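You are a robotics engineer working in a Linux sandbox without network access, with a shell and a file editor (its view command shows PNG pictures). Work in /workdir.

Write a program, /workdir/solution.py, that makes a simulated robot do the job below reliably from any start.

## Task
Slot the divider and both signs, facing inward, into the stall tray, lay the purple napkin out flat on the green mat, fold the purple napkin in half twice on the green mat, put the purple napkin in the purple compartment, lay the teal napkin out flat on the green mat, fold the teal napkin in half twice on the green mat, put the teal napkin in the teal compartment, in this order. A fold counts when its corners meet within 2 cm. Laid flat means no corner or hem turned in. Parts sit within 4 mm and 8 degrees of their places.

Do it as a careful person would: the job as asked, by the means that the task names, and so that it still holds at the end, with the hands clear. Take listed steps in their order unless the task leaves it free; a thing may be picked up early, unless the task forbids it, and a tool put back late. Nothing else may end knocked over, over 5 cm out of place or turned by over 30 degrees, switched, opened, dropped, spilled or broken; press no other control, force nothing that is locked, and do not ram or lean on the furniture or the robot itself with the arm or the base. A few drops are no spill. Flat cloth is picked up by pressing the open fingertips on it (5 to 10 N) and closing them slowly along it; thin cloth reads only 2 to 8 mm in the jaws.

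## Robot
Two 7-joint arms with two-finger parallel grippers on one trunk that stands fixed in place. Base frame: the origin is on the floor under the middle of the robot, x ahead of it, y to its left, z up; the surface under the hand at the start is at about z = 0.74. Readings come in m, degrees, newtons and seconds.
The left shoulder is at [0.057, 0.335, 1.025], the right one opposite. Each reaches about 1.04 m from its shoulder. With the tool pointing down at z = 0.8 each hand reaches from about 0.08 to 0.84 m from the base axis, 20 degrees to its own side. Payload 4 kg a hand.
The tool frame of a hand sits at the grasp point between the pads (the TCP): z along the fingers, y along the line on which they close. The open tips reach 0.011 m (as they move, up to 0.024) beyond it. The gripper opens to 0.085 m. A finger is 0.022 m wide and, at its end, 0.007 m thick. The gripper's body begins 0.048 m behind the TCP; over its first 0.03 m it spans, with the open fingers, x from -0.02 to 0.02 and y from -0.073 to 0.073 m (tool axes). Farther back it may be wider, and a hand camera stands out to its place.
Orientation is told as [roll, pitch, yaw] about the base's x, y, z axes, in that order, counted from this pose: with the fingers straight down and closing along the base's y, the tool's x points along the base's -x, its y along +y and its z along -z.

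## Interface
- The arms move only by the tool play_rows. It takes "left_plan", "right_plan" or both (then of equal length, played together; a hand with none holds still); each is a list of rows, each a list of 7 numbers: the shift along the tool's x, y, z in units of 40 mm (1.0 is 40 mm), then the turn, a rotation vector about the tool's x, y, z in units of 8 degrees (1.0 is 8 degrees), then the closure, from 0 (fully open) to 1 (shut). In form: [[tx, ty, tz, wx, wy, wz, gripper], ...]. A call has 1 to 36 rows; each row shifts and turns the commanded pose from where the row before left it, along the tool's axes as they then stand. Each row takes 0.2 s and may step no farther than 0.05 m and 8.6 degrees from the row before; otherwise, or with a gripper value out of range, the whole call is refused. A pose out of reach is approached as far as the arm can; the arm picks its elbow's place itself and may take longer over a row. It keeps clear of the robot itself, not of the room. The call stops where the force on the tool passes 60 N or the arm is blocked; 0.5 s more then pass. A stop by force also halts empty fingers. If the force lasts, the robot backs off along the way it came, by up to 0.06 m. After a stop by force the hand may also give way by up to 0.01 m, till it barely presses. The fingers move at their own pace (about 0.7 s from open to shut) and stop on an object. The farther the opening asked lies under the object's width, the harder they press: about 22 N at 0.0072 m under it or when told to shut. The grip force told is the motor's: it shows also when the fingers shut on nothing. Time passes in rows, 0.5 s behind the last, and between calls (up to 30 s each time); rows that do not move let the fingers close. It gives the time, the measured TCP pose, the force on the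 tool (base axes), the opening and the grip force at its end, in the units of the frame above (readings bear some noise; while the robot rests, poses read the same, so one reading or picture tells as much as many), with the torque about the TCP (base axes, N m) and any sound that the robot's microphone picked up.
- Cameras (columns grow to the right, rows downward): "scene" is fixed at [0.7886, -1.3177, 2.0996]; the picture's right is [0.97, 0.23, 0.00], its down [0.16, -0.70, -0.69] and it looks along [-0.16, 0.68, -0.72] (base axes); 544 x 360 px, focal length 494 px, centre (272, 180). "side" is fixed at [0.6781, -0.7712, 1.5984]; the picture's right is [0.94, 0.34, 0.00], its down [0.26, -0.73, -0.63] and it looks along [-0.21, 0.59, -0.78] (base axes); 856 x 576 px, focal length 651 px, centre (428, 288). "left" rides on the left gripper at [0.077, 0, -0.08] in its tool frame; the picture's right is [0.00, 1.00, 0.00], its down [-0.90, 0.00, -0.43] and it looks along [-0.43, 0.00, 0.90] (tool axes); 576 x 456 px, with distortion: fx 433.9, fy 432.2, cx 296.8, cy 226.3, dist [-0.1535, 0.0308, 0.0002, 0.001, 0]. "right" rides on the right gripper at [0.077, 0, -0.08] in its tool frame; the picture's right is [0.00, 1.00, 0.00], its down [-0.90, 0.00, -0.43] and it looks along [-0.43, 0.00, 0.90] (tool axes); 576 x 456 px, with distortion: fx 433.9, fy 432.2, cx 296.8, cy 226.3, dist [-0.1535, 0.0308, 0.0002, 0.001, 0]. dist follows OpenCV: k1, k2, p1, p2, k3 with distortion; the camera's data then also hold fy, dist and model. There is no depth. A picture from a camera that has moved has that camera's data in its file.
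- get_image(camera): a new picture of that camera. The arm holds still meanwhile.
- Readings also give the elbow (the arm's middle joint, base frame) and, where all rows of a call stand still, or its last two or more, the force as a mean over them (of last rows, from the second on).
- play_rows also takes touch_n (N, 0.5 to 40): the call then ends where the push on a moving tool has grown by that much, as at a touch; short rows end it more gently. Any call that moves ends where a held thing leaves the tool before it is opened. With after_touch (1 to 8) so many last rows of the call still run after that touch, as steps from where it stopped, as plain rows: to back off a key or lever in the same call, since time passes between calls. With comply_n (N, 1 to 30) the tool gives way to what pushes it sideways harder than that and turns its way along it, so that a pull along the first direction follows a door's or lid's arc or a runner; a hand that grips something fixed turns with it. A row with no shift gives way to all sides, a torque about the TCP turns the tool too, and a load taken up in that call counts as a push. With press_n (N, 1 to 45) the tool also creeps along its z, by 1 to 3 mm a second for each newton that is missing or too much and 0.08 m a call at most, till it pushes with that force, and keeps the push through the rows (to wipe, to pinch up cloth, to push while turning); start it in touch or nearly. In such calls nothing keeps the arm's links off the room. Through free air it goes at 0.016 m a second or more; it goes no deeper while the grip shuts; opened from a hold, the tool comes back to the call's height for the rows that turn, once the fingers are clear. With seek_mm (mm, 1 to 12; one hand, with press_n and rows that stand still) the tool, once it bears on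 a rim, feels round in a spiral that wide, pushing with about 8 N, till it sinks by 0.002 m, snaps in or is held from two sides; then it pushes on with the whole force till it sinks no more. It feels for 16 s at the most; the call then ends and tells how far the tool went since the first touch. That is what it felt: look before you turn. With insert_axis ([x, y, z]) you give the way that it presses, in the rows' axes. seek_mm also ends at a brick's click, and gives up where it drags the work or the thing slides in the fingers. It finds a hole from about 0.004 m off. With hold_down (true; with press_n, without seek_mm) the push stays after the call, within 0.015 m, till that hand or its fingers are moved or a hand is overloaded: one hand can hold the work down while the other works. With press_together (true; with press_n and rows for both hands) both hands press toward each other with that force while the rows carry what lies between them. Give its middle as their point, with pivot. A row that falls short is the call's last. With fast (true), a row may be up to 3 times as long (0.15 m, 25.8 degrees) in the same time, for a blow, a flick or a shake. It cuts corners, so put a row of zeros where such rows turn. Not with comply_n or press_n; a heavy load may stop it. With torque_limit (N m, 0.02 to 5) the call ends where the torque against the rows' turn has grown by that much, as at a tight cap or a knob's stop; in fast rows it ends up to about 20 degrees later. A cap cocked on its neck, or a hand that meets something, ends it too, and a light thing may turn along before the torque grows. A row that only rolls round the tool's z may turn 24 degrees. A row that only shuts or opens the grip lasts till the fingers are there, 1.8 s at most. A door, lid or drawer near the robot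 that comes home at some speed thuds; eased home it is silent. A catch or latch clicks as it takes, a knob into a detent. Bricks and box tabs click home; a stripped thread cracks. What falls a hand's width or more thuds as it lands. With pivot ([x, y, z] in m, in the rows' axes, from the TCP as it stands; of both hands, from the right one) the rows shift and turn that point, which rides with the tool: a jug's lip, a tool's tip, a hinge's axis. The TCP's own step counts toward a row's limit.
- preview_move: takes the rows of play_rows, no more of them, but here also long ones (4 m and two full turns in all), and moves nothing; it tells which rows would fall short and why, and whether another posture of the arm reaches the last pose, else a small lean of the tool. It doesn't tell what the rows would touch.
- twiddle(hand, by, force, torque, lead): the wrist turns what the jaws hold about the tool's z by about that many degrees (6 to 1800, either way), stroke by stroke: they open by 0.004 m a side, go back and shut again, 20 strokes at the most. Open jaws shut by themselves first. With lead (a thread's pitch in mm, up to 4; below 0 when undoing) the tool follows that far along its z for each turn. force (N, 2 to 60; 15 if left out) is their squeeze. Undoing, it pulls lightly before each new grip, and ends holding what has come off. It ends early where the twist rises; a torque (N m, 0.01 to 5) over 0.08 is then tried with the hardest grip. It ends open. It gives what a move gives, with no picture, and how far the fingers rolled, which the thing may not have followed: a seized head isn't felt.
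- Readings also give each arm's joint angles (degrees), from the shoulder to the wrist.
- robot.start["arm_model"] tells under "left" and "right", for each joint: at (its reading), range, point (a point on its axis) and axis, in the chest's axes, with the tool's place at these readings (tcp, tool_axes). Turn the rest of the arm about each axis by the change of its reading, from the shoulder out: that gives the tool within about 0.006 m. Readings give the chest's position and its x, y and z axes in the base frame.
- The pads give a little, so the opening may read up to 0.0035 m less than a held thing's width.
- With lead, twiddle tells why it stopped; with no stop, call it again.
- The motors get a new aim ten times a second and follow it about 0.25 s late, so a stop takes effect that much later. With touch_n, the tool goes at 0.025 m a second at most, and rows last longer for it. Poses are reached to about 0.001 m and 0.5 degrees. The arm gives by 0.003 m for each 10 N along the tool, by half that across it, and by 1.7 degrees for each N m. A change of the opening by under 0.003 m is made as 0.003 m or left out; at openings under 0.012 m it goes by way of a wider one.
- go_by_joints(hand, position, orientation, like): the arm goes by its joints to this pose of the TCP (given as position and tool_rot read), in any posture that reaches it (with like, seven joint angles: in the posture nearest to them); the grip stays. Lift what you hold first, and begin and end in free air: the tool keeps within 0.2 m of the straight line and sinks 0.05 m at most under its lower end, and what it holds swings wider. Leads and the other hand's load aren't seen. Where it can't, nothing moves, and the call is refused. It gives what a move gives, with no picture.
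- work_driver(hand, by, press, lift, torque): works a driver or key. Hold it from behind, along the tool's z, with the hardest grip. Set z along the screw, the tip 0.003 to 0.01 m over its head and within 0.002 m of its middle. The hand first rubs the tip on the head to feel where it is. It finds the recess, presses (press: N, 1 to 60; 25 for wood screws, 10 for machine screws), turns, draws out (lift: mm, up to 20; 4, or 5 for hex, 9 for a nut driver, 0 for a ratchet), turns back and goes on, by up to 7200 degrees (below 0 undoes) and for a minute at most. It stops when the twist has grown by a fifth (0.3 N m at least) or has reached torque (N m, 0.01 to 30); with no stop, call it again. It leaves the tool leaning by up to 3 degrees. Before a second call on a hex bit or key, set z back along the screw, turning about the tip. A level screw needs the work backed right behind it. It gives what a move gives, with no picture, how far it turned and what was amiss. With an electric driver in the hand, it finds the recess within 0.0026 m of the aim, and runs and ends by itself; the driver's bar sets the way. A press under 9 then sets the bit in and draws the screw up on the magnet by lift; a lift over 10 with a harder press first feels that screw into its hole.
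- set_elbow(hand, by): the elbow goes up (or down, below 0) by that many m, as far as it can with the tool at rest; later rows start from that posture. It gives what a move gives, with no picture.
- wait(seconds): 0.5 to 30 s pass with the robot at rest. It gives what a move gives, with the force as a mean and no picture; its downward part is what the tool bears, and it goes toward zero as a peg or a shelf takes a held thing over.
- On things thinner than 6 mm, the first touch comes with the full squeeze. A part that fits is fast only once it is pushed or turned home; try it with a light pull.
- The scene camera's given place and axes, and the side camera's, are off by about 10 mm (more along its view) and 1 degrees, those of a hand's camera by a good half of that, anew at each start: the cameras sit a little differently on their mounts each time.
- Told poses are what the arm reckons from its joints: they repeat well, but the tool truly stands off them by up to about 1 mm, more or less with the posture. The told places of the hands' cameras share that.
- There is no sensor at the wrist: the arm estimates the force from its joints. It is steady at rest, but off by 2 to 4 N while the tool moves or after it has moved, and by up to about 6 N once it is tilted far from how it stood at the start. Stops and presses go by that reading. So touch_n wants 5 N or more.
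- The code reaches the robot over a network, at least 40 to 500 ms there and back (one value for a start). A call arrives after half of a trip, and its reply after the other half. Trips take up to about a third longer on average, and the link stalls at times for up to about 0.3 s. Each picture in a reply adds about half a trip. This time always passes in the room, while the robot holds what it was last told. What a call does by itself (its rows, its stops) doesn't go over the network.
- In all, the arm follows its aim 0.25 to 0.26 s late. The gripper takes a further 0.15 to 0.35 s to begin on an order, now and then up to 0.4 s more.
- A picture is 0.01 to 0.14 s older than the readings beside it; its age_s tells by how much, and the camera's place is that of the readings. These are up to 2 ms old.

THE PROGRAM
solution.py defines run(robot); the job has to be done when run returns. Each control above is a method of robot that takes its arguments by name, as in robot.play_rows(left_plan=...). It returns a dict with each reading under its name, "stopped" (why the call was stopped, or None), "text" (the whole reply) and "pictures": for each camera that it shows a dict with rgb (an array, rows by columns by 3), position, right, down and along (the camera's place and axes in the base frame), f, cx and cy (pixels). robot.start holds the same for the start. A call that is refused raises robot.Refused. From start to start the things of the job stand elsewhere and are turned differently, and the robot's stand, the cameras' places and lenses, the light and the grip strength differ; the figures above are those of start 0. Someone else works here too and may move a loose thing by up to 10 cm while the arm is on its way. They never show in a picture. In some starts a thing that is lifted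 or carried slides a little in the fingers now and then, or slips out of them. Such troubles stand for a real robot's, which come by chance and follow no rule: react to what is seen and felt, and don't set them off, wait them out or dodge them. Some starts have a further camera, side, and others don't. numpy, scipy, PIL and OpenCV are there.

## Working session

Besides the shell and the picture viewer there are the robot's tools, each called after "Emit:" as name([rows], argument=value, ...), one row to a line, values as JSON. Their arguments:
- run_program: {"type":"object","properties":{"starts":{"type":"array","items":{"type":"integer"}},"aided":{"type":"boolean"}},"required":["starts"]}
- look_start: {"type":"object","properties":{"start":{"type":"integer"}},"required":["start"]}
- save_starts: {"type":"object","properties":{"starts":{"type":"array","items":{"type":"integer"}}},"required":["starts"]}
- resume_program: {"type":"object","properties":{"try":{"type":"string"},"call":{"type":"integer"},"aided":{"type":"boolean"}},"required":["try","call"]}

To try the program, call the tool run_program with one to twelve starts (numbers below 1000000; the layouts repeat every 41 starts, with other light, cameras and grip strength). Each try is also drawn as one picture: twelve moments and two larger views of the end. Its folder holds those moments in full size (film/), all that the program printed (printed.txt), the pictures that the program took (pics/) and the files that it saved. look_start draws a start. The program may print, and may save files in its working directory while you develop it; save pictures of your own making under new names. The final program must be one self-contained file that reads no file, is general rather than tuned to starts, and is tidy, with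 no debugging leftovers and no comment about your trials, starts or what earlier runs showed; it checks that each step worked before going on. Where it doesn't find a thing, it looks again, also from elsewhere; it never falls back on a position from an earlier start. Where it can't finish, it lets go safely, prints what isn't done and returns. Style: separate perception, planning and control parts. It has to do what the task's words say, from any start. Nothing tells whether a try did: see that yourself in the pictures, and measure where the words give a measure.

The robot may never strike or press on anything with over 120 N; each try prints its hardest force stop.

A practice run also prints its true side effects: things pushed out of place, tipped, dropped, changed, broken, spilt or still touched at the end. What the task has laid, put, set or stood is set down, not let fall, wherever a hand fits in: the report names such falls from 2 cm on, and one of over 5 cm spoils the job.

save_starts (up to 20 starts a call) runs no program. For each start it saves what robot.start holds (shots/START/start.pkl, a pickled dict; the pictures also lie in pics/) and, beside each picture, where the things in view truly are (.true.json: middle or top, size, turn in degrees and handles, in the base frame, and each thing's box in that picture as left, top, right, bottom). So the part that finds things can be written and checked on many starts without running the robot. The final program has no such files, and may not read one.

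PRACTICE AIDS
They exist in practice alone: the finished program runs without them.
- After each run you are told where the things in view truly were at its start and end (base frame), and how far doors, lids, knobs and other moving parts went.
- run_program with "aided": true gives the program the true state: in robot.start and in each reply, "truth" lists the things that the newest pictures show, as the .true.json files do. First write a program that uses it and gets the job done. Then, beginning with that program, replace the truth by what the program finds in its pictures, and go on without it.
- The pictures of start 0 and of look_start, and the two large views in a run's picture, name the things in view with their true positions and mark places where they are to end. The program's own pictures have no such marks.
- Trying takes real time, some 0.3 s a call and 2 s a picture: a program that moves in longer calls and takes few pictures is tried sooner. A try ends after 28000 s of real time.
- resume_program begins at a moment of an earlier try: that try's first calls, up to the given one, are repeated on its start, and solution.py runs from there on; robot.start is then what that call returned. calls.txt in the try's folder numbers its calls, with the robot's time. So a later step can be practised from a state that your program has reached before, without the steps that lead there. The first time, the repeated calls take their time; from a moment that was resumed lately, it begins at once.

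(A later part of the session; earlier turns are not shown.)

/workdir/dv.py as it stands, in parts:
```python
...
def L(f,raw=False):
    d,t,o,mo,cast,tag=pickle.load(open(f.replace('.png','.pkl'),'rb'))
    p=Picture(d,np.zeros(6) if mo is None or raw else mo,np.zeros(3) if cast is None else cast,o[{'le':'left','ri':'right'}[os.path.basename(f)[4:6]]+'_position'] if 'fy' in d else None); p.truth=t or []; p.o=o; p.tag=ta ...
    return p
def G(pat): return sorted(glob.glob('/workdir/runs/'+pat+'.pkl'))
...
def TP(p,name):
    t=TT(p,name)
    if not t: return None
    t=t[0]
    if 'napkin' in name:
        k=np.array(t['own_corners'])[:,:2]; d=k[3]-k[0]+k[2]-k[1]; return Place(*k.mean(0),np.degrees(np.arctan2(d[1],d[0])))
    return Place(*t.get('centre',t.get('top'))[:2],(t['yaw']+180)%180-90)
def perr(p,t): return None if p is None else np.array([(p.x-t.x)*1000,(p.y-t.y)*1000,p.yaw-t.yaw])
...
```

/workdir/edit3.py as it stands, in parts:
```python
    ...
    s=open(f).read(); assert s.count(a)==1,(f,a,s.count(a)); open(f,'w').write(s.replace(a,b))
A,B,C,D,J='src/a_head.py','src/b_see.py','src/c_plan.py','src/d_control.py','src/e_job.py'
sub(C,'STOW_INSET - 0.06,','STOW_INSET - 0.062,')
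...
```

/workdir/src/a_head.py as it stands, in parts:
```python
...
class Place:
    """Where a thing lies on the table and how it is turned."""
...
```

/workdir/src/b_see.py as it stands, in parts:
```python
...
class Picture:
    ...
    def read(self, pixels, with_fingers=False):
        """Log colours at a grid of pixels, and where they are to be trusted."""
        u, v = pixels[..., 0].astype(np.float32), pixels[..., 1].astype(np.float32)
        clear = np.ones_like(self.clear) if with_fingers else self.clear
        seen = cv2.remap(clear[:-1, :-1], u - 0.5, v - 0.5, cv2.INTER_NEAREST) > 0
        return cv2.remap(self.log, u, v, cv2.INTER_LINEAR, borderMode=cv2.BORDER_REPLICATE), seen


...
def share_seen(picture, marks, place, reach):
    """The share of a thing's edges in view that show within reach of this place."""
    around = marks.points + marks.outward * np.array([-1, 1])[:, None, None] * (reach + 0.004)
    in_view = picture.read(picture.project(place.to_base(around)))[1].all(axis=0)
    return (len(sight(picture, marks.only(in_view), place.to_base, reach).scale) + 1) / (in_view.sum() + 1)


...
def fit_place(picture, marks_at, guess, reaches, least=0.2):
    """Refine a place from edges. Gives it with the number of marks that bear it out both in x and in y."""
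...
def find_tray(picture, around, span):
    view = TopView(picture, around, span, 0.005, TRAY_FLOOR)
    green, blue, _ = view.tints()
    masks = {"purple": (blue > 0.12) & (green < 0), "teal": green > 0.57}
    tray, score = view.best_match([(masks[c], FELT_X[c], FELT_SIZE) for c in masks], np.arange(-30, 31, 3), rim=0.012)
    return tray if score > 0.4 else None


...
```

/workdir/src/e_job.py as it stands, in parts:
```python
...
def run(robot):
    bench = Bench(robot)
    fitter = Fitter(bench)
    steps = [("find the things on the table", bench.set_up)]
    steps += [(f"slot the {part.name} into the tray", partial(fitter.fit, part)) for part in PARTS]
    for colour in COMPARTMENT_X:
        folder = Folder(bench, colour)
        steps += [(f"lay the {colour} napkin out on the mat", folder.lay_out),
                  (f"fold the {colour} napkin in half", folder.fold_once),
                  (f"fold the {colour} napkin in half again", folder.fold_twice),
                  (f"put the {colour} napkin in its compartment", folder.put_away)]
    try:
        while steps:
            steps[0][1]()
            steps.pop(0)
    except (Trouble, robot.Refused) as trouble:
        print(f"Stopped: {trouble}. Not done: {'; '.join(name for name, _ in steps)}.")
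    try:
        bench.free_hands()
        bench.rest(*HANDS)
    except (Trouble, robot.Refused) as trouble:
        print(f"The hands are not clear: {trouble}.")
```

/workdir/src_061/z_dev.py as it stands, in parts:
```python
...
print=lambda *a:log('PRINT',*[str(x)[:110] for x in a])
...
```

```bash
cd /workdir && sed -n 215,345p src/b_see.py; sed -n 412,500p src/b_see.py; cat runs/064_start122/printed.txt | cut -c1-200 | tail -50
```

```text
        def misfit(v):
            return np.r_[found.misfit(Place(*v).to_base), (v - start) * [30, 30, 0.05]]

        fit = least_squares(misfit, start, loss="cauchy", f_scale=max(0.7, 250 * reach), x_scale=[0.001, 0.001, 0.5])
        place = Place(*fit.x)
    agree = np.abs(found.marks.outward[np.abs(fit.fun[:-3]) < 0.001 * found.scale]).sum(axis=0)
    return place, int(min(agree[:2]))


# ---- The mat, and the hand cameras' calibration on it --------------------------------

MAT_TINT = (0.34, -0.16)
MAT_EDGES = Marks.outline(MAT_SIZE, TABLE, BLUER)
MAT_LINES = Marks.join(
    [Marks.line([x, -0.175, TABLE], [x, 0.175, TABLE], X, BRIGHTER, 0.051) for x in np.arange(-3, 4) * MAT_GRID]
    + [Marks.line([-0.125, y, TABLE], [0.125, y, TABLE], Y, BRIGHTER, 0.051) for y in np.arange(-4, 5) * MAT_GRID])


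def mat_mask(view, blue_cast):
    green, blue = (tint - blue_cast for tint in view.tints()[:2])
    return (green > 0.14) & (green < 0.55) & (blue < -0.02) & (blue < 0.1 - 0.4 * green)


def find_mat(picture, around, span):
    """Needs no knowledge of the camera's colour cast: it takes the cast under which the mat shows best."""
    view = TopView(picture, around, span, 0.005)
    mat, score = max((view.best_match([(mat_mask(view, cast), 0.0, MAT_SIZE)], np.arange(-20, 21, 2))
                      for cast in (0.0, -0.07, 0.07, 0.14)), key=lambda match: match[1])
    return mat if score > 0.4 else None


def colour_cast(picture, mat):
    """What has to come off this camera's log colours for the mat to show its usual tint."""
    view = TopView(picture, mat, (0.24, 0.24), 0.004)
    green, blue, _ = view.tints()
    shown = view.seen & (green > 0.12)
    if shown.mean() < 0.1:
        return np.zeros(3)
    return np.array([MAT_TINT[0] - np.median(green[shown]), 0.0, np.median(blue[shown]) - MAT_TINT[1]])


def finger_marks(opening):
    """The outline of both open fingertips, in the tool frame."""
    tip, edge, lines = 0.0105, 0.0096, []
    for side in (-1, 1):
        pad = side * opening / 2
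        lines += [Marks.line([edge, pad + side * 0.0025, tip], [edge, pad + side * 0.0045, tip], Z, -BRIGHTER, 0.0002),
                  Marks.line([-0.006, pad, tip], [0.006, pad, tip], -side * Y, -BRIGHTER, 0.002),
                  Marks.line([-edge, pad, tip - 0.02], [-edge, pad, tip - 0.005], -side * Y, -BRIGHTER, 0.002)]
    return Marks.join(lines)


def calibrate(turned, close, mat, opening):
    """A hand camera's seat on its mount, and the mat's place.

    `turned` are pictures of the mat between which only the wrist has turned; `close` shows
    the open fingers in front of the mat.
    """
    def mat_to_base(v):
        lean = Rotation.from_rotvec([v[9], v[10], 0]).as_matrix()
        return lambda points: Place(*v[6:9]).to_base((points - TABLE * Z) @ lean.T + TABLE * Z)

    prior = np.r_[np.zeros(6), mat.x, mat.y, mat.yaw, np.zeros(2)]
    doubt = np.array([0.01] * 3 + [0.02] * 3 + [1, 1, 100] + [0.001, 0.001])
    values = prior
    for reach in (0.045, 0.02, 0.008, 0.004, 0.003, 0.002):
        on_mat = [sight(p, MAT_EDGES, mat_to_base(values), reach, 0.35) for p in turned]
        on_tool = []
        if reach < 0.005:
            on_mat += [sight(p, MAT_LINES, mat_to_base(values), reach, 0.025, drawn=True, smear=20) for p in turned]
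        if reach < 0.01:
            on_tool = [sight(close, finger_marks(opening), close.from_tool, 0.004, 0.2, with_fingers=True)]

        def misfit(v):
            for picture in turned + [close]:
                picture.set_mount(v[:6])
            return np.concatenate([s.misfit(mat_to_base(v)) for s in on_mat]
                                  + [s.misfit(close.from_tool) for s in on_tool] + [(v - prior) / doubt])

        values = least_squares(misfit, values, loss="cauchy", f_scale=max(0.6, 150 * reach),
                               x_scale=np.minimum(doubt, [0.01] * 8 + [1] * 3)).x
    agree = np.abs(misfit(values)) < 1.0
    fingers_agree = np.abs(on_tool[0].misfit(close.from_tool)) < 1.5
    if agree.sum() < max(250, 0.7 * len(agree)) or fingers_agree.sum() < 30:
        return None
    return values[:6], Place(*values[6:9])


# ---- The tray and the block ----------------------------------------------------------

FELT_WEIGHTS = {"purple": MORE_PURPLE, "teal": BLUER}


def find_tray(picture, around, span):
    view = TopView(picture, around, span, 0.005, TRAY_FLOOR)
    green, blue, _ = view.tints()
    masks = {"purple": (blue > 0.12) & (green < 0), "teal": green > 0.57}
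    tray, score = view.best_match([(masks[c], FELT_X[c], FELT_SIZE) for c in masks], np.arange(-30, 31, 3), rim=0.012)
    return tray if score > 0.4 else None


def felt_marks(picture, tray, divided):
    """The felts' outlines as this camera sees them: where a wall hides an edge, that wall's upper edge."""
    eye, parts = tray.to_own(picture.place), []
    near, far, side = TRAY_INSIDE
    for colour, x in FELT_X.items():
        marks = Marks.outline(FELT_SIZE, TRAY_FLOOR, FELT_WEIGHTS[colour], x, margin=0.012, spacing=0.005)
        walls = [(-X, -near, TRAY_RIM), (X, far, TRAY_RIM), (Y, side, TRAY_RIM), (-Y, side, TRAY_RIM)]
        if divided:
            inward = X * np.sign(DIVIDER.seat[0] - x)
            walls.append((inward, inward @ DIVIDER.seat - DIVIDER.size[0] / 2, DIVIDER.seat[2] + DIVIDER.size[2]))
        keep = np.ones(len(marks.points), bool)
        for outward, distance, top in walls:
            rays = eye - marks.points
            crossing = marks.points + rays * ((top - marks.points[:, 2:]) / rays[:, 2:])
            hidden = crossing @ outward - distance
            behind = (hidden > 0) & (marks.outward @ outward > 0.5)
            marks.points[behind] = (crossing - hidden[:, None] * outward)[behind]
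            keep &= (hidden < -0.003) | (marks.outward @ outward > 0.5)
        parts.append(marks.only(keep))
    return Marks.join(parts)


def fit_tray(picture, guess, divided):
    marks_at = partial(felt_marks, picture, divided=divided)
    tray, support = fit_place(picture, marks_at, guess, (0.009, 0.004, 0.002), 0.35)
    return tray if support >= 12 and share_seen(picture, marks_at(tray), tray, 0.004) > 0.75 else None


def brown_mask(view):


# ---- A part that has fallen ----------------------------------------------------------

LAID_FLAT = np.array([-Z, Y, X])


@dataclass(frozen=True)
class Board:
    """A part's middle and axes, however it has come to lie."""
    middle: np.ndarray
    axes: np.ndarray


class Change:
    """What speaks for a pale thing having come into a line of sight, from two pictures taken at the same place.

    Where the earlier picture is hidden, the block's top is taken to have been bare.
    """

    def __init__(self, before, after, around, block):
        old, self.view = (TopView(picture, around, (0.6, 0.7), 0.001, BLOCK_TOP) for picture in (before, after))
        self.eye, compared = after.place, old.seen & self.view.seen
        gain = cv2.GaussianBlur(self.view.log - old.log, (0, 0), 1.0)
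        gain -= np.median(gain[compared], axis=0)
        on_block = np.all(np.abs(block.to_own(old.points)[..., :2]) < np.array(BLOCK_SIZE) / 2 - 0.002, axis=-1)
        bare = on_block & self.view.seen & ~compared
        if (on_block & compared).any():
            gain[bare] = self.view.log[bare] - np.median((self.view.log - gain)[on_block & compared], axis=0)
        gain = np.maximum(gain.max(axis=2), gain @ BLUER - 0.05).astype(np.float32)
        paler = np.clip(2.5 * gain / np.maximum(cv2.dilate(gain, disc(3)), 0.17) - 1, 0, 1)
        green, blue, _ = self.view.tints()
        dyed = (green > 0.1) | (blue > 0.1) | brown_mask(self.view)
        dyed = cv2.morphologyEx(dyed.astype(np.uint8), cv2.MORPH_OPEN, disc(4)) > 0
        evidence = np.where(dyed, -1.0 * self.view.seen, (1.5 * paler - 0.5) * (compared | bare))
        self.evidence = cv2.GaussianBlur(evidence.astype(np.float32), (0, 0), 1.5)

    def support(self, middles, axes, skin):
        """For boards at these places: the evidence summed over each one's silhouette, in parts of its face's area."""
        points, areas = (own @ axes.transpose(0, 2, 1) for own in skin)
        rays = middles[:, None] - self.eye + points
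        stretch = (BLOCK_TOP - self.eye[2]) / rays[..., 2:]
        on_map = self.view.place.to_own(self.eye + rays * stretch)[..., :2]
        cells = (on_map - [self.view.xs[0], self.view.ys[0]]) / self.view.cell
        evidence = cv2.remap(self.evidence, cells[..., ::-1].astype(np.float32), None, cv2.INTER_LINEAR)
        covered = np.abs(np.einsum("ijk,ijk->ij", rays, areas) / rays[..., 2]) * stretch[..., 0] ** 2
        return np.sum(evidence * covered, axis=1)


def find_fallen(changes, part, count=600):
    """The board whose silhouettes best match what has changed, by a narrowing search; None if none does."""
    rng, skin = np.random.default_rng(0), part.skin()

    def rate(middles, turns):
        axes = turns.as_matrix()
        sunk = np.maximum(TABLE - middles[:, 2] - (axes[:, 2] @ part.outline.T).min(axis=1), 0)
        return np.mean([change.support(middles, axes, skin) for change in changes], axis=0) - 30 * sunk

    heat = sum(np.maximum(change.evidence, 0) ** 2 for change in changes)
    heat = cv2.GaussianBlur(heat, (0, 0), 12).ravel() ** 3.0 + 1e-9
    middles = changes[0].view.points.reshape(-1, 3)[rng.choice(len(heat), count, p=heat / heat.sum())]
    middles[:, 2] += rng.uniform(-0.015, 0.03, count)
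    flat = Rotation.from_rotvec(rng.normal(0, 0.5, (count, 3))) * Rotation.from_euler(
        "yz", np.c_[np.full(count, np.pi / 2), rng.uniform(0, 2 * np.pi, count)])
    upright = Rotation.from_rotvec(rng.normal(0, 0.1, (count, 3)))
    turns = Rotation.concatenate([flat[::2], upright[::2]])
    scores = rate(middles, turns)
    for step, size in enumerate(np.geomspace(1, 0.03, 200)):
        scale = size * rng.uniform(0, 1, (count, 2)) ** 2
        new_middles = middles + rng.normal(0, 0.02, (count, 3)) * scale[:, :1]
        new_turns = Rotation.from_rotvec(rng.normal(0, 0.6, (count, 3)) * scale[:, 1:]) * turns
        pooled = np.r_[scores, rate(new_middles, new_turns)]
        keep = np.arange(count) + count * (pooled[count:] > scores)
        if step % 20 == 19:
            keep = np.resize(keep[np.argsort(-pooled[keep])[:count // 2]], count)
        middles, turns = np.r_[middles, new_middles][keep], Rotation.concatenate([turns, new_turns])[keep]
        scores = pooled[keep]
    best = np.argmax(scores)
    return Board(middles[best] - part.size[0] / 2 * Z, turns[best].as_matrix()) if scores[best] > 0.018 else None


def flat_marks(part):
    """The outline of a part that lies on the mat with its upper edge toward +x."""
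    corners, lines = part.outline @ LAID_FLAT + (TABLE + part.size[0] / 2) * Z, []
    for start, end in zip(corners, np.roll(corners, -1, axis=0)):
        along = unit(end - start)
        lines.append(Marks.line(start + 0.003 * along, end - 0.003 * along, np.cross(Z, along), REDDER, 0.002))
    return Marks.join(lines)
```

```bash
cd /workdir && grep -n "def share_seen" -A14 src/b_see.py; grep -n "def still_there" -A8 src/b_see.py; cat > t_122.py <<'E'
from dv import *
for f in G('064_start122/0[3-9]*ri_try_look')[:22]:
    p=L(f); T=TP(p,'stall tray')
    if not T: continue
    r=find_tray(p,T,(0.7,0.7))
    o=[os.path.basename(f)[:8],perr(r,T)]
    for dv in(False,True):
        if r:
            m=partial(felt_marks,p,divided=dv); t,s=fit_place(p,m,r,(0.009,0.004,0.002),0.35)
            o+=[dv,perr(t,T),s,round(share_seen(p,m(t),t,0.004),2)]
    print(*o)
p=L(G('051_start75/030*')[0]); r=find_tray(p,Place(0.53,0.24),(0.7,0.7)); print(r)
if r:
    m=partial(felt_marks,p,divided=False); t,s=fit_place(p,m,r,(0.009,0.004,0.002),0.35); print(t,s,share_seen(p,m(t),t,0.004))
E
python t_122.py; cat runs/064_start122/printed.txt | cut -c1-200 | head -60
```

```text
197:def share_seen(picture, marks, place, reach):
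198-    """The share of a thing's edges in view that show within reach of this place."""
199-    around = marks.points + marks.outward * np.array([-1, 1])[:, None, None] * (reach + 0.004)
200-    in_view = picture.read(picture.project(place.to_base(around)))[1].all(axis=0)
201-    return (len(sight(picture, marks.only(in_view), place.to_base, reach).scale) + 1) / (in_view.sum() + 1)
202-
203-
204-def still_there(picture, marks, place):
205-    return share_seen(picture, marks, place, 0.004) >= 0.4
206-
207-
208-def fit_place(picture, marks_at, guess, reaches, least=0.2):
209-    """Refine a place from edges. Gives it with the number of marks that bear it out both in x and in y."""
210-    place = guess
211-    for reach in reaches:
204:def still_there(picture, marks, place):
205-    return share_seen(picture, marks, place, 0.004) >= 0.4
206-
207-
208-def fit_place(picture, marks_at, guess, reaches, least=0.2):
209-    """Refine a place from edges. Gives it with the number of marks that bear it out both in x and in y."""
210-    place = guess
211-    for reach in reaches:
212-        marks = marks_at(place)
033_ri_t [0. 0. 0.] False [-0.4 -0.   0. ] 103 1.0 True [-0.3 -0.   0. ] 73 0.99
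035_ri_t [0. 0. 0.] False [-0.4 -0.3  0.1] 91 1.0 True [-0.3 -0.3  0.1] 60 0.86
038_ri_t None
040_ri_t [ 0.  0. -3.] False [-0.7 -0.6 -0. ] 59 1.0 True [-0.7 -0.6 -0. ] 59 1.0
042_ri_t [0. 0. 0.] False [-0.6 -0.6  0. ] 82 0.99 True [-0.5 -0.6  0. ] 52 0.83
044_ri_t [ 0. -5.  0.] False [-0.8 -1.1  0.1] 90 0.99 True [-0.6 -1.1  0.1] 60 0.85
046_ri_t [ 0. -5.  0.] False [-0.4 -0.8 -0. ] 110 1.0 True [-0.4 -0.8 -0. ] 110 1.0
048_ri_t [0. 0. 0.] False [-0.3 -0.2  0.1] 90 1.0 True [-0.2 -0.2  0.1] 60 0.86
050_ri_t None
070_ri_t [0. 0. 0.] False [-0.3  0.2  0. ] 59 0.85 True [-0.2  0.2  0.1] 33 0.71
072_ri_t [0. 0. 0.] False [-0.5 -0.1  0. ] 67 0.86 True [-0.4 -0.1  0. ] 40 0.72
074_ri_t [0. 0. 0.] False [-0.5 -0.1  0. ] 76 0.86 True [-0.6 -0.1  0. ] 48 0.74
077_ri_t [0. 0. 0.] False [-0.6  0.   0. ] 74 0.85 True [-0.5  0.   0. ] 43 0.85
079_ri_t [0. 0. 0.] False [-0.4 -0.   0.1] 66 0.85 True [-0.4 -0.   0.1] 39 0.71
081_ri_t [0. 0. 0.] False [-0.6 -0.2  0. ] 78 0.86 True [-0.6 -0.2  0.1] 50 0.73
084_ri_t [0. 0. 0.] False [-0.4 -0.1  0.1] 61 0.85 True [-0.4 -0.1  0.1] 34 0.71
086_ri_t [0. 0. 0.] False [-0.5 -0.   0. ] 64 0.85 True [-0.4 -0.   0. ] 38 0.71
088_ri_t [0. 0. 0.] False [-0.6 -0.3  0.1] 77 0.86 True [-0.6 -0.3  0.1] 49 0.73
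090_ri_t [0. 0. 0.] False [-0.9 -0.5  0.1] 49 0.85 True [ 7.7 -0.5  0.1] 27 0.74
092_ri_t [0. 0. 0.] False [-0.1 -0.   0. ] 59 0.85 True [-0.1 -0.   0.1] 33 0.71
094_ri_t [0. 0. 0.] False [-0.5 -0.1  0. ] 65 0.85 True [-0.4 -0.1  0.1] 38 0.72
096_ri_t [0. 0. 0.] False [-0.6 -0.1  0. ] 75 0.86 True [-0.6 -0.1  0. ] 47 0.74
None
```

```bash
cd /workdir && python - <<'E'
def sub(f,a,b):
    s=open(f).read(); assert s.count(a)==1,(f,a,s.count(a)); open(f,'w').write(s.replace(a,b))
sub('src/b_see.py',"tray, 0.004) > 0.75 else None","tray, 0.004) > 0.55 else None")
sub('src/e_job.py',"""    except (Trouble, robot.Refused) as trouble:
        print(f"Stopped:""","""    except Exception as trouble:  # whatever has gone wrong, the hands have to let go and clear the table
        print(f"Stopped:""")
E
./build.sh && python -c "import ast;ast.parse(open('solution.py').read())" && wc solution.py && grep -n "truth\|pickle\|open(" solution.py; cp solution.py cand_065.py
```

```text
 2083 11227 98058 solution.py
```

Emit:
run_program(starts=[122,126,127,128,129,130,131,132,133,134,135,136])

```text
start 122: the program ran to its end; ended at 568 s after 297 calls; force stops 0; side effects: none; picture: runs/065_start122/film.png
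truly, at the start (base frame, m): plywood divider middle [0.662, -0.095, 0.767], turned -90.0 degrees; stall sign middle [0.618, -0.047, 0.776], turned -90.0 degrees; stall sign middle [0.618, -0.143, 0.776], turned -90.0 degrees; purple napkin middle [0.37, 0.29, 0.74], its own corners [[0.23, 0.43, 0.74], [0.23, 0.15, 0.74], [0.51, 0.15, 0.74], [0.51, 0.43, 0.74]], 100% lying open; green mat top [0.4, -0.035, 0.74], turned -90.0 degrees; purple compartment top [0.331, -0.37, 0.745], turned -90.0 degrees; teal napkin middle [0.67, 0.29, 0.74], its own corners [[0.53, 0.43, 0.74], [0.53, 0.15, 0.74], [0.81, 0.15, 0.74], [0.81, 0.43, 0.74]], 100% lying open; teal compartment top [0.522, -0.37, 0.745], turned -90.0 degrees; sign block middle [0.64, -0.095, 0.75], turned -90.0 degrees; stall tray middle [0.435, -0.37, 0.757], turned -90.0 degrees
truly, at the end (base frame, m): plywood divider middle [0.425, -0.368, 0.767], turned -90.0 degrees; stall sign middle [0.628, -0.319, 0.79], turned -90.0 degrees; stall sign middle [0.628, -0.415, 0.79], turned -90.0 degrees; purple napkin middle [0.339, -0.383, 0.749], its own corners [[0.283, -0.319, 0.747], [0.269, -0.325, 0.745], [0.272, -0.316, 0.746], [0.291, -0.313, 0.746]], 22% lying open; green mat top [0.4, -0.035, 0.74], turned -90.0 degrees; purple compartment top [0.33, -0.367, 0.745], turned -90.0 degrees; teal napkin middle [0.525, -0.379, 0.751], its own corners [[0.469, -0.321, 0.749], [0.474, -0.331, 0.745], [0.468, -0.315, 0.751], [0.474, -0.318, 0.753]], 19% lying open; teal compartment top [0.521, -0.367, 0.745], turned -90.0 degrees; stall tray middle [0.435, -0.367, 0.757], turned -90.0 degrees

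start 126: the program ran to its end; ended at 516 s after 276 calls; force stops 0; side effects: none; picture: runs/065_start126/film.png
truly, at the start (base frame, m): plywood divider middle [0.665, -0.106, 0.767], turned -82.0 degrees; stall sign middle [0.614, -0.065, 0.776], turned -82.0 degrees; stall sign middle [0.628, -0.16, 0.776], turned -82.0 degrees; purple napkin middle [0.37, 0.29, 0.74], its own corners [[0.23, 0.43, 0.74], [0.23, 0.15, 0.74], [0.51, 0.15, 0.74], [0.51, 0.43, 0.74]], 100% lying open; green mat top [0.4, -0.035, 0.74], turned -90.0 degrees; purple compartment top [0.331, -0.37, 0.745], turned -90.0 degrees; teal napkin middle [0.67, 0.29, 0.74], its own corners [[0.53, 0.43, 0.74], [0.53, 0.15, 0.74], [0.81, 0.15, 0.74], [0.81, 0.43, 0.74]], 100% lying open; teal compartment top [0.522, -0.37, 0.745], turned -90.0 degrees; sign block middle [0.643, -0.109, 0.75], turned -82.0 degrees; stall tray middle [0.435, -0.37, 0.757], turned -90.0 degrees
truly, at the end (base frame, m): plywood divider middle [0.426, -0.367, 0.767], turned -90.0 degrees; stall sign middle [0.629, -0.32, 0.79], turned -90.0 degrees; stall sign middle [0.629, -0.415, 0.79], turned -90.0 degrees; purple napkin middle [0.338, -0.381, 0.75], its own corners [[0.276, -0.319, 0.746], [0.283, -0.317, 0.745], [0.275, -0.311, 0.746], [0.278, -0.319, 0.746]], 22% lying open; green mat top [0.4, -0.035, 0.74], turned -90.0 degrees; purple compartment top [0.33, -0.366, 0.745], turned -90.0 degrees; teal napkin middle [0.526, -0.384, 0.75], its own corners [[0.466, -0.321, 0.747], [0.463, -0.32, 0.745], [0.462, -0.316, 0.746], [0.474, -0.319, 0.746]], 22% lying open; teal compartment top [0.521, -0.367, 0.745], turned -90.0 degrees; stall tray middle [0.435, -0.367,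 0.757], turned -90.0 degrees

start 127: the program ran to its end; ended at 620 s after 277 calls; force stops 0; side effects: none; picture: runs/065_start127/film.png
truly, at the start (base frame, m): plywood divider middle [0.662, 0.004, 0.767], turned -88.0 degrees; stall sign middle [0.617, 0.05, 0.776], turned -88.0 degrees; stall sign middle [0.619, -0.046, 0.776], turned -88.0 degrees; purple napkin middle [0.37, 0.39, 0.74], its own corners [[0.23, 0.53, 0.74], [0.23, 0.25, 0.74], [0.51, 0.25, 0.74], [0.51, 0.53, 0.74]], 100% lying open; green mat top [0.4, 0.065, 0.74], turned -90.0 degrees; teal napkin middle [0.67, 0.39, 0.74], its own corners [[0.53, 0.53, 0.74], [0.53, 0.25, 0.74], [0.81, 0.25, 0.74], [0.81, 0.53, 0.74]], 100% lying open; teal compartment top [0.522, -0.27, 0.745], turned -90.0 degrees; stall tray middle [0.435, -0.27, 0.757], turned -90.0 degrees
truly, at the end (base frame, m): plywood divider middle [0.425, -0.27, 0.767], turned -90.0 degrees; stall sign middle [0.628, -0.223, 0.79], turned -90.0 degrees; stall sign middle [0.628, -0.319, 0.79], turned -90.0 degrees; purple napkin middle [0.336, -0.289, 0.75], its own corners [[0.271, -0.228, 0.747], [0.283, -0.227, 0.745], [0.277, -0.22, 0.746], [0.279, -0.22, 0.746]], 21% lying open; green mat top [0.4, 0.065, 0.74], turned -90.0 degrees; purple compartment top [0.33, -0.27, 0.745], turned -90.0 degrees; teal napkin middle [0.523, -0.277, 0.752], its own corners [[0.46, -0.22, 0.752], [0.473, -0.224, 0.745], [0.464, -0.218, 0.748], [0.47, -0.216, 0.751]], 21% lying open; teal compartment top [0.521, -0.27, 0.745], turned -90.0 degrees; stall tray middle [0.434, -0.27, 0.757], turned -90.0 degrees

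start 128: the program ran to its end; ended at 495 s after 268 calls; force stops 0; side effects: none; picture: runs/065_start128/film.png
truly, at the start (base frame, m): plywood divider middle [0.711, -0.045, 0.767], turned -85.0 degrees; stall sign middle [0.663, -0.002, 0.776], turned -85.0 degrees; stall sign middle [0.671, -0.097, 0.776], turned -85.0 degrees; purple napkin middle [0.42, 0.34, 0.74], its own corners [[0.28, 0.48, 0.74], [0.28, 0.2, 0.74], [0.56, 0.2, 0.74], [0.56, 0.48, 0.74]], 100% lying open; green mat top [0.45, 0.015, 0.74], turned -90.0 degrees; purple compartment top [0.38, -0.32, 0.745], turned -90.0 degrees; teal napkin middle [0.72, 0.34, 0.74], its own corners [[0.58, 0.48, 0.74], [0.58, 0.2, 0.74], [0.86, 0.2, 0.74], [0.86, 0.48, 0.74]], 100% lying open; teal compartment top [0.571, -0.32, 0.745], turned -90.0 degrees; stall tray middle [0.485, -0.32, 0.757], turned -90.0 degrees; sign block middle [0.689, -0.047, 0.75], turned -85.0 degrees
truly, at the end (base frame, m): plywood divider middle [0.476, -0.319, 0.767], turned -90.0 degrees; stall sign middle [0.679, -0.271, 0.79], turned -90.0 degrees; stall sign middle [0.679, -0.367, 0.79], turned -90.0 degrees; purple napkin middle [0.387, -0.335, 0.75], its own corners [[0.321, -0.276, 0.747], [0.319, -0.281, 0.745], [0.321, -0.275, 0.746], [0.325, -0.278, 0.746]], 21% lying open; green mat top [0.45, 0.015, 0.74], turned -90.0 degrees; purple compartment top [0.38, -0.318, 0.745], turned -90.0 degrees; teal napkin middle [0.577, -0.334, 0.75], its own corners [[0.514, -0.273, 0.746], [0.509, -0.278, 0.745], [0.507, -0.273, 0.746], [0.517, -0.272, 0.746]], 22% lying open; teal compartment top [0.571, -0.318, 0.745], turned -90.0 degrees; stall tray middle [0.485, -0.318, 0.757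], turned -90.0 degrees

start 129: the program ran to its end; ended at 584 s after 276 calls; force stops 0; side effects: none; picture: runs/065_start129/film.png
truly, at the start (base frame, m): plywood divider middle [0.662, -0.104, 0.767], turned -91.0 degrees; stall sign middle [0.619, -0.055, 0.776], turned -91.0 degrees; stall sign middle [0.617, -0.151, 0.776], turned -91.0 degrees; purple napkin middle [0.37, 0.29, 0.74], its own corners [[0.23, 0.43, 0.74], [0.23, 0.15, 0.74], [0.51, 0.15, 0.74], [0.51, 0.43, 0.74]], 100% lying open; green mat top [0.4, -0.035, 0.74], turned -90.0 degrees; purple compartment top [0.33, -0.37, 0.745], turned -90.0 degrees; teal napkin middle [0.67, 0.29, 0.74], its own corners [[0.53, 0.43, 0.74], [0.53, 0.15, 0.74], [0.81, 0.15, 0.74], [0.81, 0.43, 0.74]], 100% lying open; teal compartment top [0.521, -0.37, 0.745], turned -90.0 degrees; sign block middle [0.64, -0.104, 0.75], turned -91.0 degrees; stall tray middle [0.435, -0.37, 0.757], turned -90.0 degrees
truly, at the end (base frame, m): plywood divider middle [0.426, -0.368, 0.767], turned -90.0 degrees; stall sign middle [0.629, -0.321, 0.79], turned -90.0 degrees; stall sign middle [0.628, -0.417, 0.79], turned -90.0 degrees; purple napkin middle [0.338, -0.384, 0.75], its own corners [[0.282, -0.32, 0.746], [0.282, -0.321, 0.745], [0.28, -0.313, 0.746], [0.275, -0.323, 0.746]], 22% lying open; green mat top [0.4, -0.035, 0.74], turned -90.0 degrees; purple compartment top [0.33, -0.367, 0.745], turned -90.0 degrees; teal napkin middle [0.526, -0.382, 0.751], its own corners [[0.464, -0.321, 0.747], [0.47, -0.32, 0.745], [0.468, -0.318, 0.746], [0.477, -0.316, 0.746]], 20% lying open; teal compartment top [0.521, -0.368, 0.745], turned -90.0 degrees; stall tray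 middle [0.435, -0.368, 0.757], turned -90.0 degrees

start 130: the program ran to its end; ended at 505 s after 288 calls; force stops 0; side effects: none; picture: runs/065_start130/film.png
truly, at the start (base frame, m): plywood divider middle [0.657, -0.095, 0.767], turned -82.0 degrees; stall sign middle [0.607, -0.054, 0.776], turned -82.0 degrees; stall sign middle [0.62, -0.149, 0.776], turned -82.0 degrees; purple napkin middle [0.37, 0.29, 0.74], its own corners [[0.23, 0.43, 0.74], [0.23, 0.15, 0.74], [0.51, 0.15, 0.74], [0.51, 0.43, 0.74]], 100% lying open; green mat top [0.4, -0.035, 0.74], turned -90.0 degrees; purple compartment top [0.331, -0.37, 0.745], turned -90.0 degrees; teal napkin middle [0.67, 0.29, 0.74], its own corners [[0.53, 0.43, 0.74], [0.53, 0.15, 0.74], [0.81, 0.15, 0.74], [0.81, 0.43, 0.74]], 100% lying open; teal compartment top [0.522, -0.37, 0.745], turned -90.0 degrees; sign block middle [0.635, -0.098, 0.75], turned -82.0 degrees; stall tray middle [0.435, -0.37, 0.757], turned -90.0 degrees
truly, at the end (base frame, m): plywood divider middle [0.426, -0.368, 0.767], turned -90.0 degrees; stall sign middle [0.629, -0.321, 0.79], turned -90.0 degrees; stall sign middle [0.628, -0.417, 0.79], turned -90.0 degrees; purple napkin middle [0.338, -0.38, 0.751], its own corners [[0.273, -0.322, 0.754], [0.287, -0.322, 0.745], [0.279, -0.314, 0.745], [0.287, -0.323, 0.748]], 21% lying open; green mat top [0.4, -0.035, 0.74], turned -90.0 degrees; purple compartment top [0.33, -0.367, 0.745], turned -90.0 degrees; teal napkin middle [0.524, -0.38, 0.75], its own corners [[0.463, -0.324, 0.746], [0.468, -0.319, 0.745], [0.459, -0.318, 0.746], [0.465, -0.321, 0.746]], 21% lying open; teal compartment top [0.521, -0.368, 0.745], turned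 -90.0 degrees; stall tray middle [0.435, -0.367, 0.757], turned -90.0 degrees

start 131: the program ran to its end; ended at 618 s after 293 calls; force stops 0; side effects: none; picture: runs/065_start131/film.png
truly, at the start (base frame, m): plywood divider middle [0.715, -0.056, 0.767], turned -96.0 degrees; stall sign middle [0.676, -0.004, 0.776], turned -96.0 degrees; stall sign middle [0.666, -0.099, 0.776], turned -96.0 degrees; purple napkin middle [0.42, 0.34, 0.74], its own corners [[0.28, 0.48, 0.74], [0.28, 0.2, 0.74], [0.56, 0.2, 0.74], [0.56, 0.48, 0.74]], 100% lying open; green mat top [0.45, 0.015, 0.74], turned -90.0 degrees; purple compartment top [0.38, -0.32, 0.745], turned -90.0 degrees; teal napkin middle [0.72, 0.34, 0.74], its own corners [[0.58, 0.48, 0.74], [0.58, 0.2, 0.74], [0.86, 0.2, 0.74], [0.86, 0.48, 0.74]], 100% lying open; teal compartment top [0.571, -0.32, 0.745], turned -90.0 degrees; sign block middle [0.693, -0.054, 0.75], turned -96.0 degrees; stall tray middle [0.485, -0.32, 0.757], turned -90.0 degrees
truly, at the end (base frame, m): plywood divider middle [0.476, -0.318, 0.767], turned -90.0 degrees; stall sign middle [0.68, -0.271, 0.79], turned -90.0 degrees; stall sign middle [0.679, -0.367, 0.79], turned -90.0 degrees; purple napkin middle [0.387, -0.331, 0.749], its own corners [[0.326, -0.269, 0.746], [0.327, -0.267, 0.745], [0.327, -0.262, 0.746], [0.328, -0.267, 0.746]], 20% lying open; green mat top [0.45, 0.015, 0.74], turned -90.0 degrees; purple compartment top [0.381, -0.317, 0.745], turned -90.0 degrees; teal napkin middle [0.58, -0.329, 0.751], its own corners [[0.519, -0.274, 0.754], [0.534, -0.268, 0.745], [0.522, -0.268, 0.753], [0.532, -0.272, 0.749]], 20% lying open; teal compartment top [0.572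, -0.318, 0.745], turned -90.0 degrees; stall tray middle [0.485, -0.318, 0.757], turned -90.0 degrees

start 132: the program ran to its end; ended at 654 s after 291 calls; force stops 0; side effects: none; picture: runs/065_start132/film.png
truly, at the start (base frame, m): plywood divider middle [0.713, -0.058, 0.767], turned -89.0 degrees; stall sign middle [0.669, -0.01, 0.776], turned -89.0 degrees; stall sign middle [0.67, -0.106, 0.776], turned -89.0 degrees; purple napkin middle [0.42, 0.34, 0.74], its own corners [[0.28, 0.48, 0.74], [0.28, 0.2, 0.74], [0.56, 0.2, 0.74], [0.56, 0.48, 0.74]], 100% lying open; green mat top [0.45, 0.015, 0.74], turned -90.0 degrees; purple compartment top [0.38, -0.32, 0.745], turned -90.0 degrees; teal napkin middle [0.72, 0.34, 0.74], its own corners [[0.58, 0.48, 0.74], [0.58, 0.2, 0.74], [0.86, 0.2, 0.74], [0.86, 0.48, 0.74]], 100% lying open; teal compartment top [0.571, -0.32, 0.745], turned -90.0 degrees; stall tray middle [0.485, -0.32, 0.757], turned -90.0 degrees
truly, at the end (base frame, m): plywood divider middle [0.475, -0.32, 0.767], turned -90.0 degrees; stall sign middle [0.679, -0.272, 0.79], turned -90.0 degrees; stall sign middle [0.678, -0.368, 0.79], turned -90.0 degrees; purple napkin middle [0.388, -0.334, 0.75], its own corners [[0.323, -0.277, 0.76], [0.329, -0.28, 0.745], [0.33, -0.268, 0.751], [0.33, -0.275, 0.751]], 21% lying open; green mat top [0.45, 0.015, 0.74], turned -90.0 degrees; purple compartment top [0.38, -0.319, 0.745], turned -90.0 degrees; teal napkin middle [0.576, -0.333, 0.751], its own corners [[0.515, -0.275, 0.749], [0.518, -0.279, 0.745], [0.52, -0.27, 0.745], [0.522, -0.274, 0.746]], 18% lying open; teal compartment top [0.571, -0.32, 0.745], turned -90.0 degrees; stall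 tray middle [0.485, -0.319, 0.757], turned -90.0 degrees

start 133: the program ran to its end; ended at 567 s after 284 calls; force stops 0; side effects: none; picture: runs/065_start133/film.png
truly, at the start (base frame, m): plywood divider middle [0.712, -0.179, 0.767], turned -104.0 degrees; stall sign middle [0.68, -0.122, 0.776], turned -104.0 degrees; stall sign middle [0.658, -0.215, 0.776], turned -104.0 degrees; purple napkin middle [0.42, 0.24, 0.74], its own corners [[0.28, 0.38, 0.74], [0.28, 0.1, 0.74], [0.56, 0.1, 0.74], [0.56, 0.38, 0.74]], 100% lying open; green mat top [0.45, -0.085, 0.74], turned -90.0 degrees; purple compartment top [0.38, -0.42, 0.745], turned -90.0 degrees; teal napkin middle [0.72, 0.24, 0.74], its own corners [[0.58, 0.38, 0.74], [0.58, 0.1, 0.74], [0.86, 0.1, 0.74], [0.86, 0.38, 0.74]], 100% lying open; teal compartment top [0.571, -0.42, 0.745], turned -90.0 degrees; stall tray middle [0.485, -0.42, 0.757], turned -90.0 degrees
truly, at the end (base frame, m): plywood divider middle [0.475, -0.419, 0.767], turned -90.0 degrees; stall sign middle [0.679, -0.371, 0.79], turned -90.0 degrees; stall sign middle [0.678, -0.466, 0.79], turned -90.0 degrees; purple napkin middle [0.385, -0.433, 0.75], its own corners [[0.324, -0.372, 0.758], [0.329, -0.378, 0.749], [0.323, -0.37, 0.751], [0.331, -0.369, 0.748]], 21% lying open; green mat top [0.45, -0.085, 0.74], turned -90.0 degrees; purple compartment top [0.38, -0.419, 0.745], turned -90.0 degrees; teal napkin middle [0.575, -0.435, 0.751], its own corners [[0.514, -0.372, 0.746], [0.527, -0.372, 0.745], [0.514, -0.368, 0.745], [0.513, -0.372, 0.746]], 21% lying open; teal compartment top [0.571, -0.419, 0.745], turned -90.0 degrees; stall tray middle [0.485, -0.419, 0.757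], turned -90.0 degrees

start 134: the program ran to its end; ended at 489 s after 271 calls; force stops 0; side effects: none; picture: runs/065_start134/film.png
truly, at the start (base frame, m): plywood divider middle [0.658, -0.113, 0.767], turned -85.0 degrees; stall sign middle [0.61, -0.069, 0.776], turned -85.0 degrees; stall sign middle [0.619, -0.165, 0.776], turned -85.0 degrees; purple napkin middle [0.385, 0.296, 0.74], its own corners [[0.247, 0.438, 0.74], [0.243, 0.158, 0.74], [0.523, 0.154, 0.74], [0.527, 0.434, 0.74]], 100% lying open; green mat top [0.4, -0.035, 0.74], turned -90.0 degrees; purple compartment top [0.33, -0.37, 0.745], turned -90.0 degrees; teal napkin middle [0.67, 0.29, 0.74], its own corners [[0.53, 0.43, 0.74], [0.53, 0.15, 0.74], [0.81, 0.15, 0.74], [0.81, 0.43, 0.74]], 100% lying open; teal compartment top [0.521, -0.37, 0.745], turned -90.0 degrees; sign block middle [0.636, -0.115, 0.75], turned -85.0 degrees; stall tray middle [0.435, -0.37, 0.757], turned -90.0 degrees
truly, at the end (base frame, m): plywood divider middle [0.426, -0.368, 0.767], turned -90.0 degrees; stall sign middle [0.629, -0.321, 0.79], turned -90.0 degrees; stall sign middle [0.628, -0.416, 0.79], turned -90.0 degrees; purple napkin middle [0.338, -0.384, 0.75], its own corners [[0.276, -0.323, 0.746], [0.281, -0.318, 0.745], [0.278, -0.315, 0.746], [0.28, -0.321, 0.746]], 20% lying open; green mat top [0.4, -0.035, 0.74], turned -90.0 degrees; purple compartment top [0.33, -0.367, 0.745], turned -90.0 degrees; teal napkin middle [0.526, -0.383, 0.75], its own corners [[0.461, -0.326, 0.747], [0.467, -0.326, 0.745], [0.461, -0.323, 0.746], [0.472, -0.32, 0.746]], 19% lying open; teal compartment top [0.521, -0.368, 0.745], turned -90.0 degrees;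 stall tray middle [0.435, -0.367, 0.757], turned -90.0 degrees

start 135: the program ran to its end; ended at 514 s after 280 calls; force stops 0; side effects: none; picture: runs/065_start135/film.png
truly, at the start (base frame, m): plywood divider middle [0.657, -0.117, 0.767], turned -96.0 degrees; stall sign middle [0.618, -0.065, 0.776], turned -96.0 degrees; stall sign middle [0.608, -0.16, 0.776], turned -96.0 degrees; purple napkin middle [0.37, 0.29, 0.74], its own corners [[0.23, 0.43, 0.74], [0.23, 0.15, 0.74], [0.51, 0.15, 0.74], [0.51, 0.43, 0.74]], 100% lying open; green mat top [0.4, -0.035, 0.74], turned -90.0 degrees; purple compartment top [0.33, -0.37, 0.745], turned -90.0 degrees; teal napkin middle [0.67, 0.29, 0.74], its own corners [[0.53, 0.43, 0.74], [0.53, 0.15, 0.74], [0.81, 0.15, 0.74], [0.81, 0.43, 0.74]], 100% lying open; teal compartment top [0.521, -0.37, 0.745], turned -90.0 degrees; sign block middle [0.635, -0.115, 0.75], turned -96.0 degrees; stall tray middle [0.435, -0.37, 0.757], turned -90.0 degrees
truly, at the end (base frame, m): plywood divider middle [0.426, -0.369, 0.767], turned -90.0 degrees; stall sign middle [0.629, -0.321, 0.79], turned -90.0 degrees; stall sign middle [0.628, -0.416, 0.79], turned -90.0 degrees; purple napkin middle [0.339, -0.381, 0.749], its own corners [[0.27, -0.324, 0.746], [0.277, -0.319, 0.745], [0.274, -0.315, 0.746], [0.284, -0.312, 0.746]], 22% lying open; green mat top [0.4, -0.035, 0.74], turned -90.0 degrees; purple compartment top [0.33, -0.368, 0.745], turned -90.0 degrees; teal napkin middle [0.526, -0.385, 0.751], its own corners [[0.469, -0.321, 0.755], [0.47, -0.328, 0.745], [0.47, -0.319, 0.75], [0.476, -0.322, 0.752]], 21% lying open; teal compartment top [0.521, -0.368,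 0.745], turned -90.0 degrees; stall tray middle [0.435, -0.368, 0.757], turned -90.0 degrees

start 136: the program ran to its end; ended at 572 s after 268 calls; force stops 0; side effects: none; picture: runs/065_start136/film.png
truly, at the start (base frame, m): plywood divider middle [0.667, -0.008, 0.767], turned -96.0 degrees; stall sign middle [0.628, 0.044, 0.776], turned -96.0 degrees; stall sign middle [0.619, -0.051, 0.776], turned -96.0 degrees; purple napkin middle [0.37, 0.39, 0.74], its own corners [[0.23, 0.53, 0.74], [0.23, 0.25, 0.74], [0.51, 0.25, 0.74], [0.51, 0.53, 0.74]], 100% lying open; green mat top [0.4, 0.065, 0.74], turned -90.0 degrees; purple compartment top [0.331, -0.27, 0.745], turned -90.0 degrees; teal napkin middle [0.67, 0.39, 0.74], its own corners [[0.53, 0.53, 0.74], [0.53, 0.25, 0.74], [0.81, 0.25, 0.74], [0.81, 0.53, 0.74]], 100% lying open; teal compartment top [0.522, -0.27, 0.745], turned -90.0 degrees; stall tray middle [0.435, -0.27, 0.757], turned -90.0 degrees
truly, at the end (base frame, m): plywood divider middle [0.426, -0.27, 0.767], turned -90.0 degrees; stall sign middle [0.629, -0.222, 0.79], turned -90.0 degrees; stall sign middle [0.629, -0.317, 0.79], turned -90.0 degrees; purple napkin middle [0.34, -0.285, 0.75], its own corners [[0.278, -0.22, 0.747], [0.282, -0.224, 0.745], [0.277, -0.22, 0.746], [0.281, -0.221, 0.746]], 21% lying open; green mat top [0.4, 0.065, 0.74], turned -90.0 degrees; purple compartment top [0.331, -0.269, 0.745], turned -90.0 degrees; teal napkin middle [0.527, -0.286, 0.75], its own corners [[0.463, -0.225, 0.747], [0.467, -0.228, 0.745], [0.466, -0.221, 0.746], [0.47, -0.222, 0.746]], 20% lying open; teal compartment top [0.522, -0.269, 0.745], turned -90.0 degrees; stall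 tray middle [0.435, -0.269, 0.757], turned -90.0 degrees
```

```bash
cd /workdir && cat gaps.py; python gaps.py <<'E'
122 [[0.283, -0.319, 0.747], [0.269, -0.325, 0.745], [0.272, -0.316, 0.746], [0.291, -0.313, 0.746]] [[0.469, -0.321, 0.749], [0.474, -0.331, 0.745], [0.468, -0.315, 0.751], [0.474, -0.318, 0.753]]
126 [[0.276, -0.319, 0.746], [0.283, -0.317, 0.745], [0.275, -0.311, 0.746], [0.278, -0.319, 0.746]] [[0.466, -0.321, 0.747], [0.463, -0.32, 0.745], [0.462, -0.316, 0.746], [0.474, -0.319, 0.746]]
127 [[0.271, -0.228, 0.747], [0.283, -0.227, 0.745], [0.277, -0.22, 0.746], [0.279, -0.22, 0.746]] [[0.46, -0.22, 0.752], [0.473, -0.224, 0.745], [0.464, -0.218, 0.748], [0.47, -0.216, 0.751]]
128 [[0.321, -0.276, 0.747], [0.319, -0.281, 0.745], [0.321, -0.275, 0.746], [0.325, -0.278, 0.746]] [[0.514, -0.273, 0.746], [0.509, -0.278, 0.745], [0.507, -0.273, 0.746], [0.517, -0.272, 0.746]]
129 [[0.282, -0.32, 0.746], [0.282, -0.321, 0.745], [0.28, -0.313, 0.746], [0.275, -0.323, 0.746]] [[0.464, -0.321, 0.747], [0.47, -0.32, 0.745], [0.468, -0.318, 0.746], [0.477, -0.316, 0.746]]
130 [[0.273, -0.322, 0.754], [0.287, -0.322, 0.745], [0.279, -0.314, 0.745], [0.287, -0.323, 0.748]] [[0.463, -0.324, 0.746], [0.468, -0.319, 0.745], [0.459, -0.318, 0.746], [0.465, -0.321, 0.746]]
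131 [[0.326, -0.269, 0.746], [0.327, -0.267, 0.745], [0.327, -0.262, 0.746], [0.328, -0.267, 0.746]] [[0.519, -0.274, 0.754], [0.534, -0.268, 0.745], [0.522, -0.268, 0.753], [0.532, -0.272, 0.749]]
132 [[0.323, -0.277, 0.76], [0.329, -0.28, 0.745], [0.33, -0.268, 0.751], [0.33, -0.275, 0.751]] [[0.515, -0.275, 0.749], [0.518, -0.279, 0.745], [0.52, -0.27, 0.745], [0.522, -0.274, 0.746]]
133 [[0.324, -0.372, 0.758], [0.329, -0.378, 0.749], [0.323, -0.37, 0.751], [0.331, -0.369, 0.748]] [[0.514, -0.372, 0.746], [0.527, -0.372, 0.745], [0.514, -0.368, 0.745], [0.513, -0.372, 0.746]]
134 [[0.276, -0.323, 0.746], [0.281, -0.318, 0.745], [0.278, -0.315, 0.746], [0.28, -0.321, 0.746]] [[0.461, -0.326, 0.747], [0.467, -0.326, 0.745], [0.461, -0.323, 0.746], [0.472, -0.32, 0.746]]
135 [[0.27, -0.324, 0.746], [0.277, -0.319, 0.745], [0.274, -0.315, 0.746], [0.284, -0.312, 0.746]] [[0.469, -0.321, 0.755], [0.47, -0.328, 0.745], [0.47, -0.319, 0.75], [0.476, -0.322, 0.752]]
136 [[0.278, -0.22, 0.747], [0.282, -0.224, 0.745], [0.277, -0.22, 0.746], [0.281, -0.221, 0.746]] [[0.463, -0.225, 0.747], [0.467, -0.228, 0.745], [0.466, -0.221, 0.746], [0.47, -0.222, 0.746]]
E
for s in 122 126 127 128 129 130 131 132 133 134 135 136; do echo "== $s: $(cat runs/065_start$s/printed.txt | head -5)"; done; ls runs/065_start126 runs/065_start126/pics | head -30
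```

```text
import sys,re,numpy as np
for l in sys.stdin:
    if not l.strip(): continue
    n=l.split()[0]; v=np.array([float(x) for x in re.findall(r'-?[\d.]+',l)[1:]]).reshape(-1,4,3)
    print(n,[int(round(1000*np.linalg.norm(k[:,None]-k,axis=2).max())) for k in v])
122 [25, 18]
126 [10, 12]
127 [12, 15]
128 [7, 10]
129 [11, 14]
130 [17, 9]
131 [7, 18]
132 [16, 9]
133 [13, 14]
134 [8, 13]
135 [18, 12]
136 [6, 8]
== 122: 
== 126: 
== 127: 
== 128: 
== 129: 
== 130: 
== 131: 
== 132: 
== 133: 
== 134: 
== 135: 
== 136: 
runs/065_start126:
calls.txt
film
film.png
pics
printed.txt
solution.py

runs/065_start126/pics:
000_left.json
000_left.png
000_right.json
000_right.png
000_scene.json
000_scene.png
000_side.json
000_side.png
001_scene.json
001_scene.png
007_left.json
007_left.png
010_left.json
010_left.png
012_left.json
012_left.png
015_left.json
015_left.png
017_left.json
017_left.png
020_left.json
```

```bash
cd /workdir && cat runs/065_start122/calls.txt | grep -n "get_image" | tail -42 | cut -c1-100; ls runs/065_start122/pics/*right.png | tail -30 | xargs -n1 basename | tr '\n' ' '
```

```text
114:114 194.8 s get_image
116:116 197.8 s get_image
118:118 200.1 s get_image
127:127 211.0 s get_image
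135:135 222.7 s get_image
136:136 223.0 s get_image
137:137 223.4 s get_image
140:140 228.8 s get_image
142:142 230.3 s get_image
144:144 233.6 s get_image
150:150 246.5 s get_image
152:152 248.7 s get_image
154:154 252.4 s get_image
156:156 254.4 s get_image
157:157 254.6 s get_image
169:169 286.5 s get_image
171:171 288.6 s get_image
186:186 326.7 s get_image
188:188 330.3 s get_image
190:190 334.1 s get_image
192:192 336.5 s get_image
202:202 357.0 s get_image
203:203 357.2 s get_image
206:206 362.3 s get_image
208:208 364.0 s get_image
210:210 367.9 s get_image
216:216 381.3 s get_image
218:218 384.2 s get_image
224:224 397.2 s get_image
226:226 399.5 s get_image
228:228 404.0 s get_image
230:230 406.1 s get_image
231:231 406.3 s get_image
243:243 438.5 s get_image
245:245 440.7 s get_image
260:260 477.4 s get_image
268:268 502.3 s get_image
270:270 506.0 s get_image
272:272 509.7 s get_image
274:274 511.8 s get_image
288:288 540.0 s get_image
296:296 565.1 s get_image
127_right.png 130_right.png 132_right.png 134_right.png 137_right.png 139_right.png 141_right.png 143_right.png 153_right.png 162_right.png 183_right.png 186_right.png 200_right.png 202_right.png 219_right.png 222_right.png 224_right.png 226_right.png 237_right.png 265_right.png 268_right.png 281_right.png 283_right.png 300_right.png 309_right.png 311_right.png 313_right.png 315_right.png 330_right.png 339_right.png 
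```

View /workdir/runs/065_start122/film.png

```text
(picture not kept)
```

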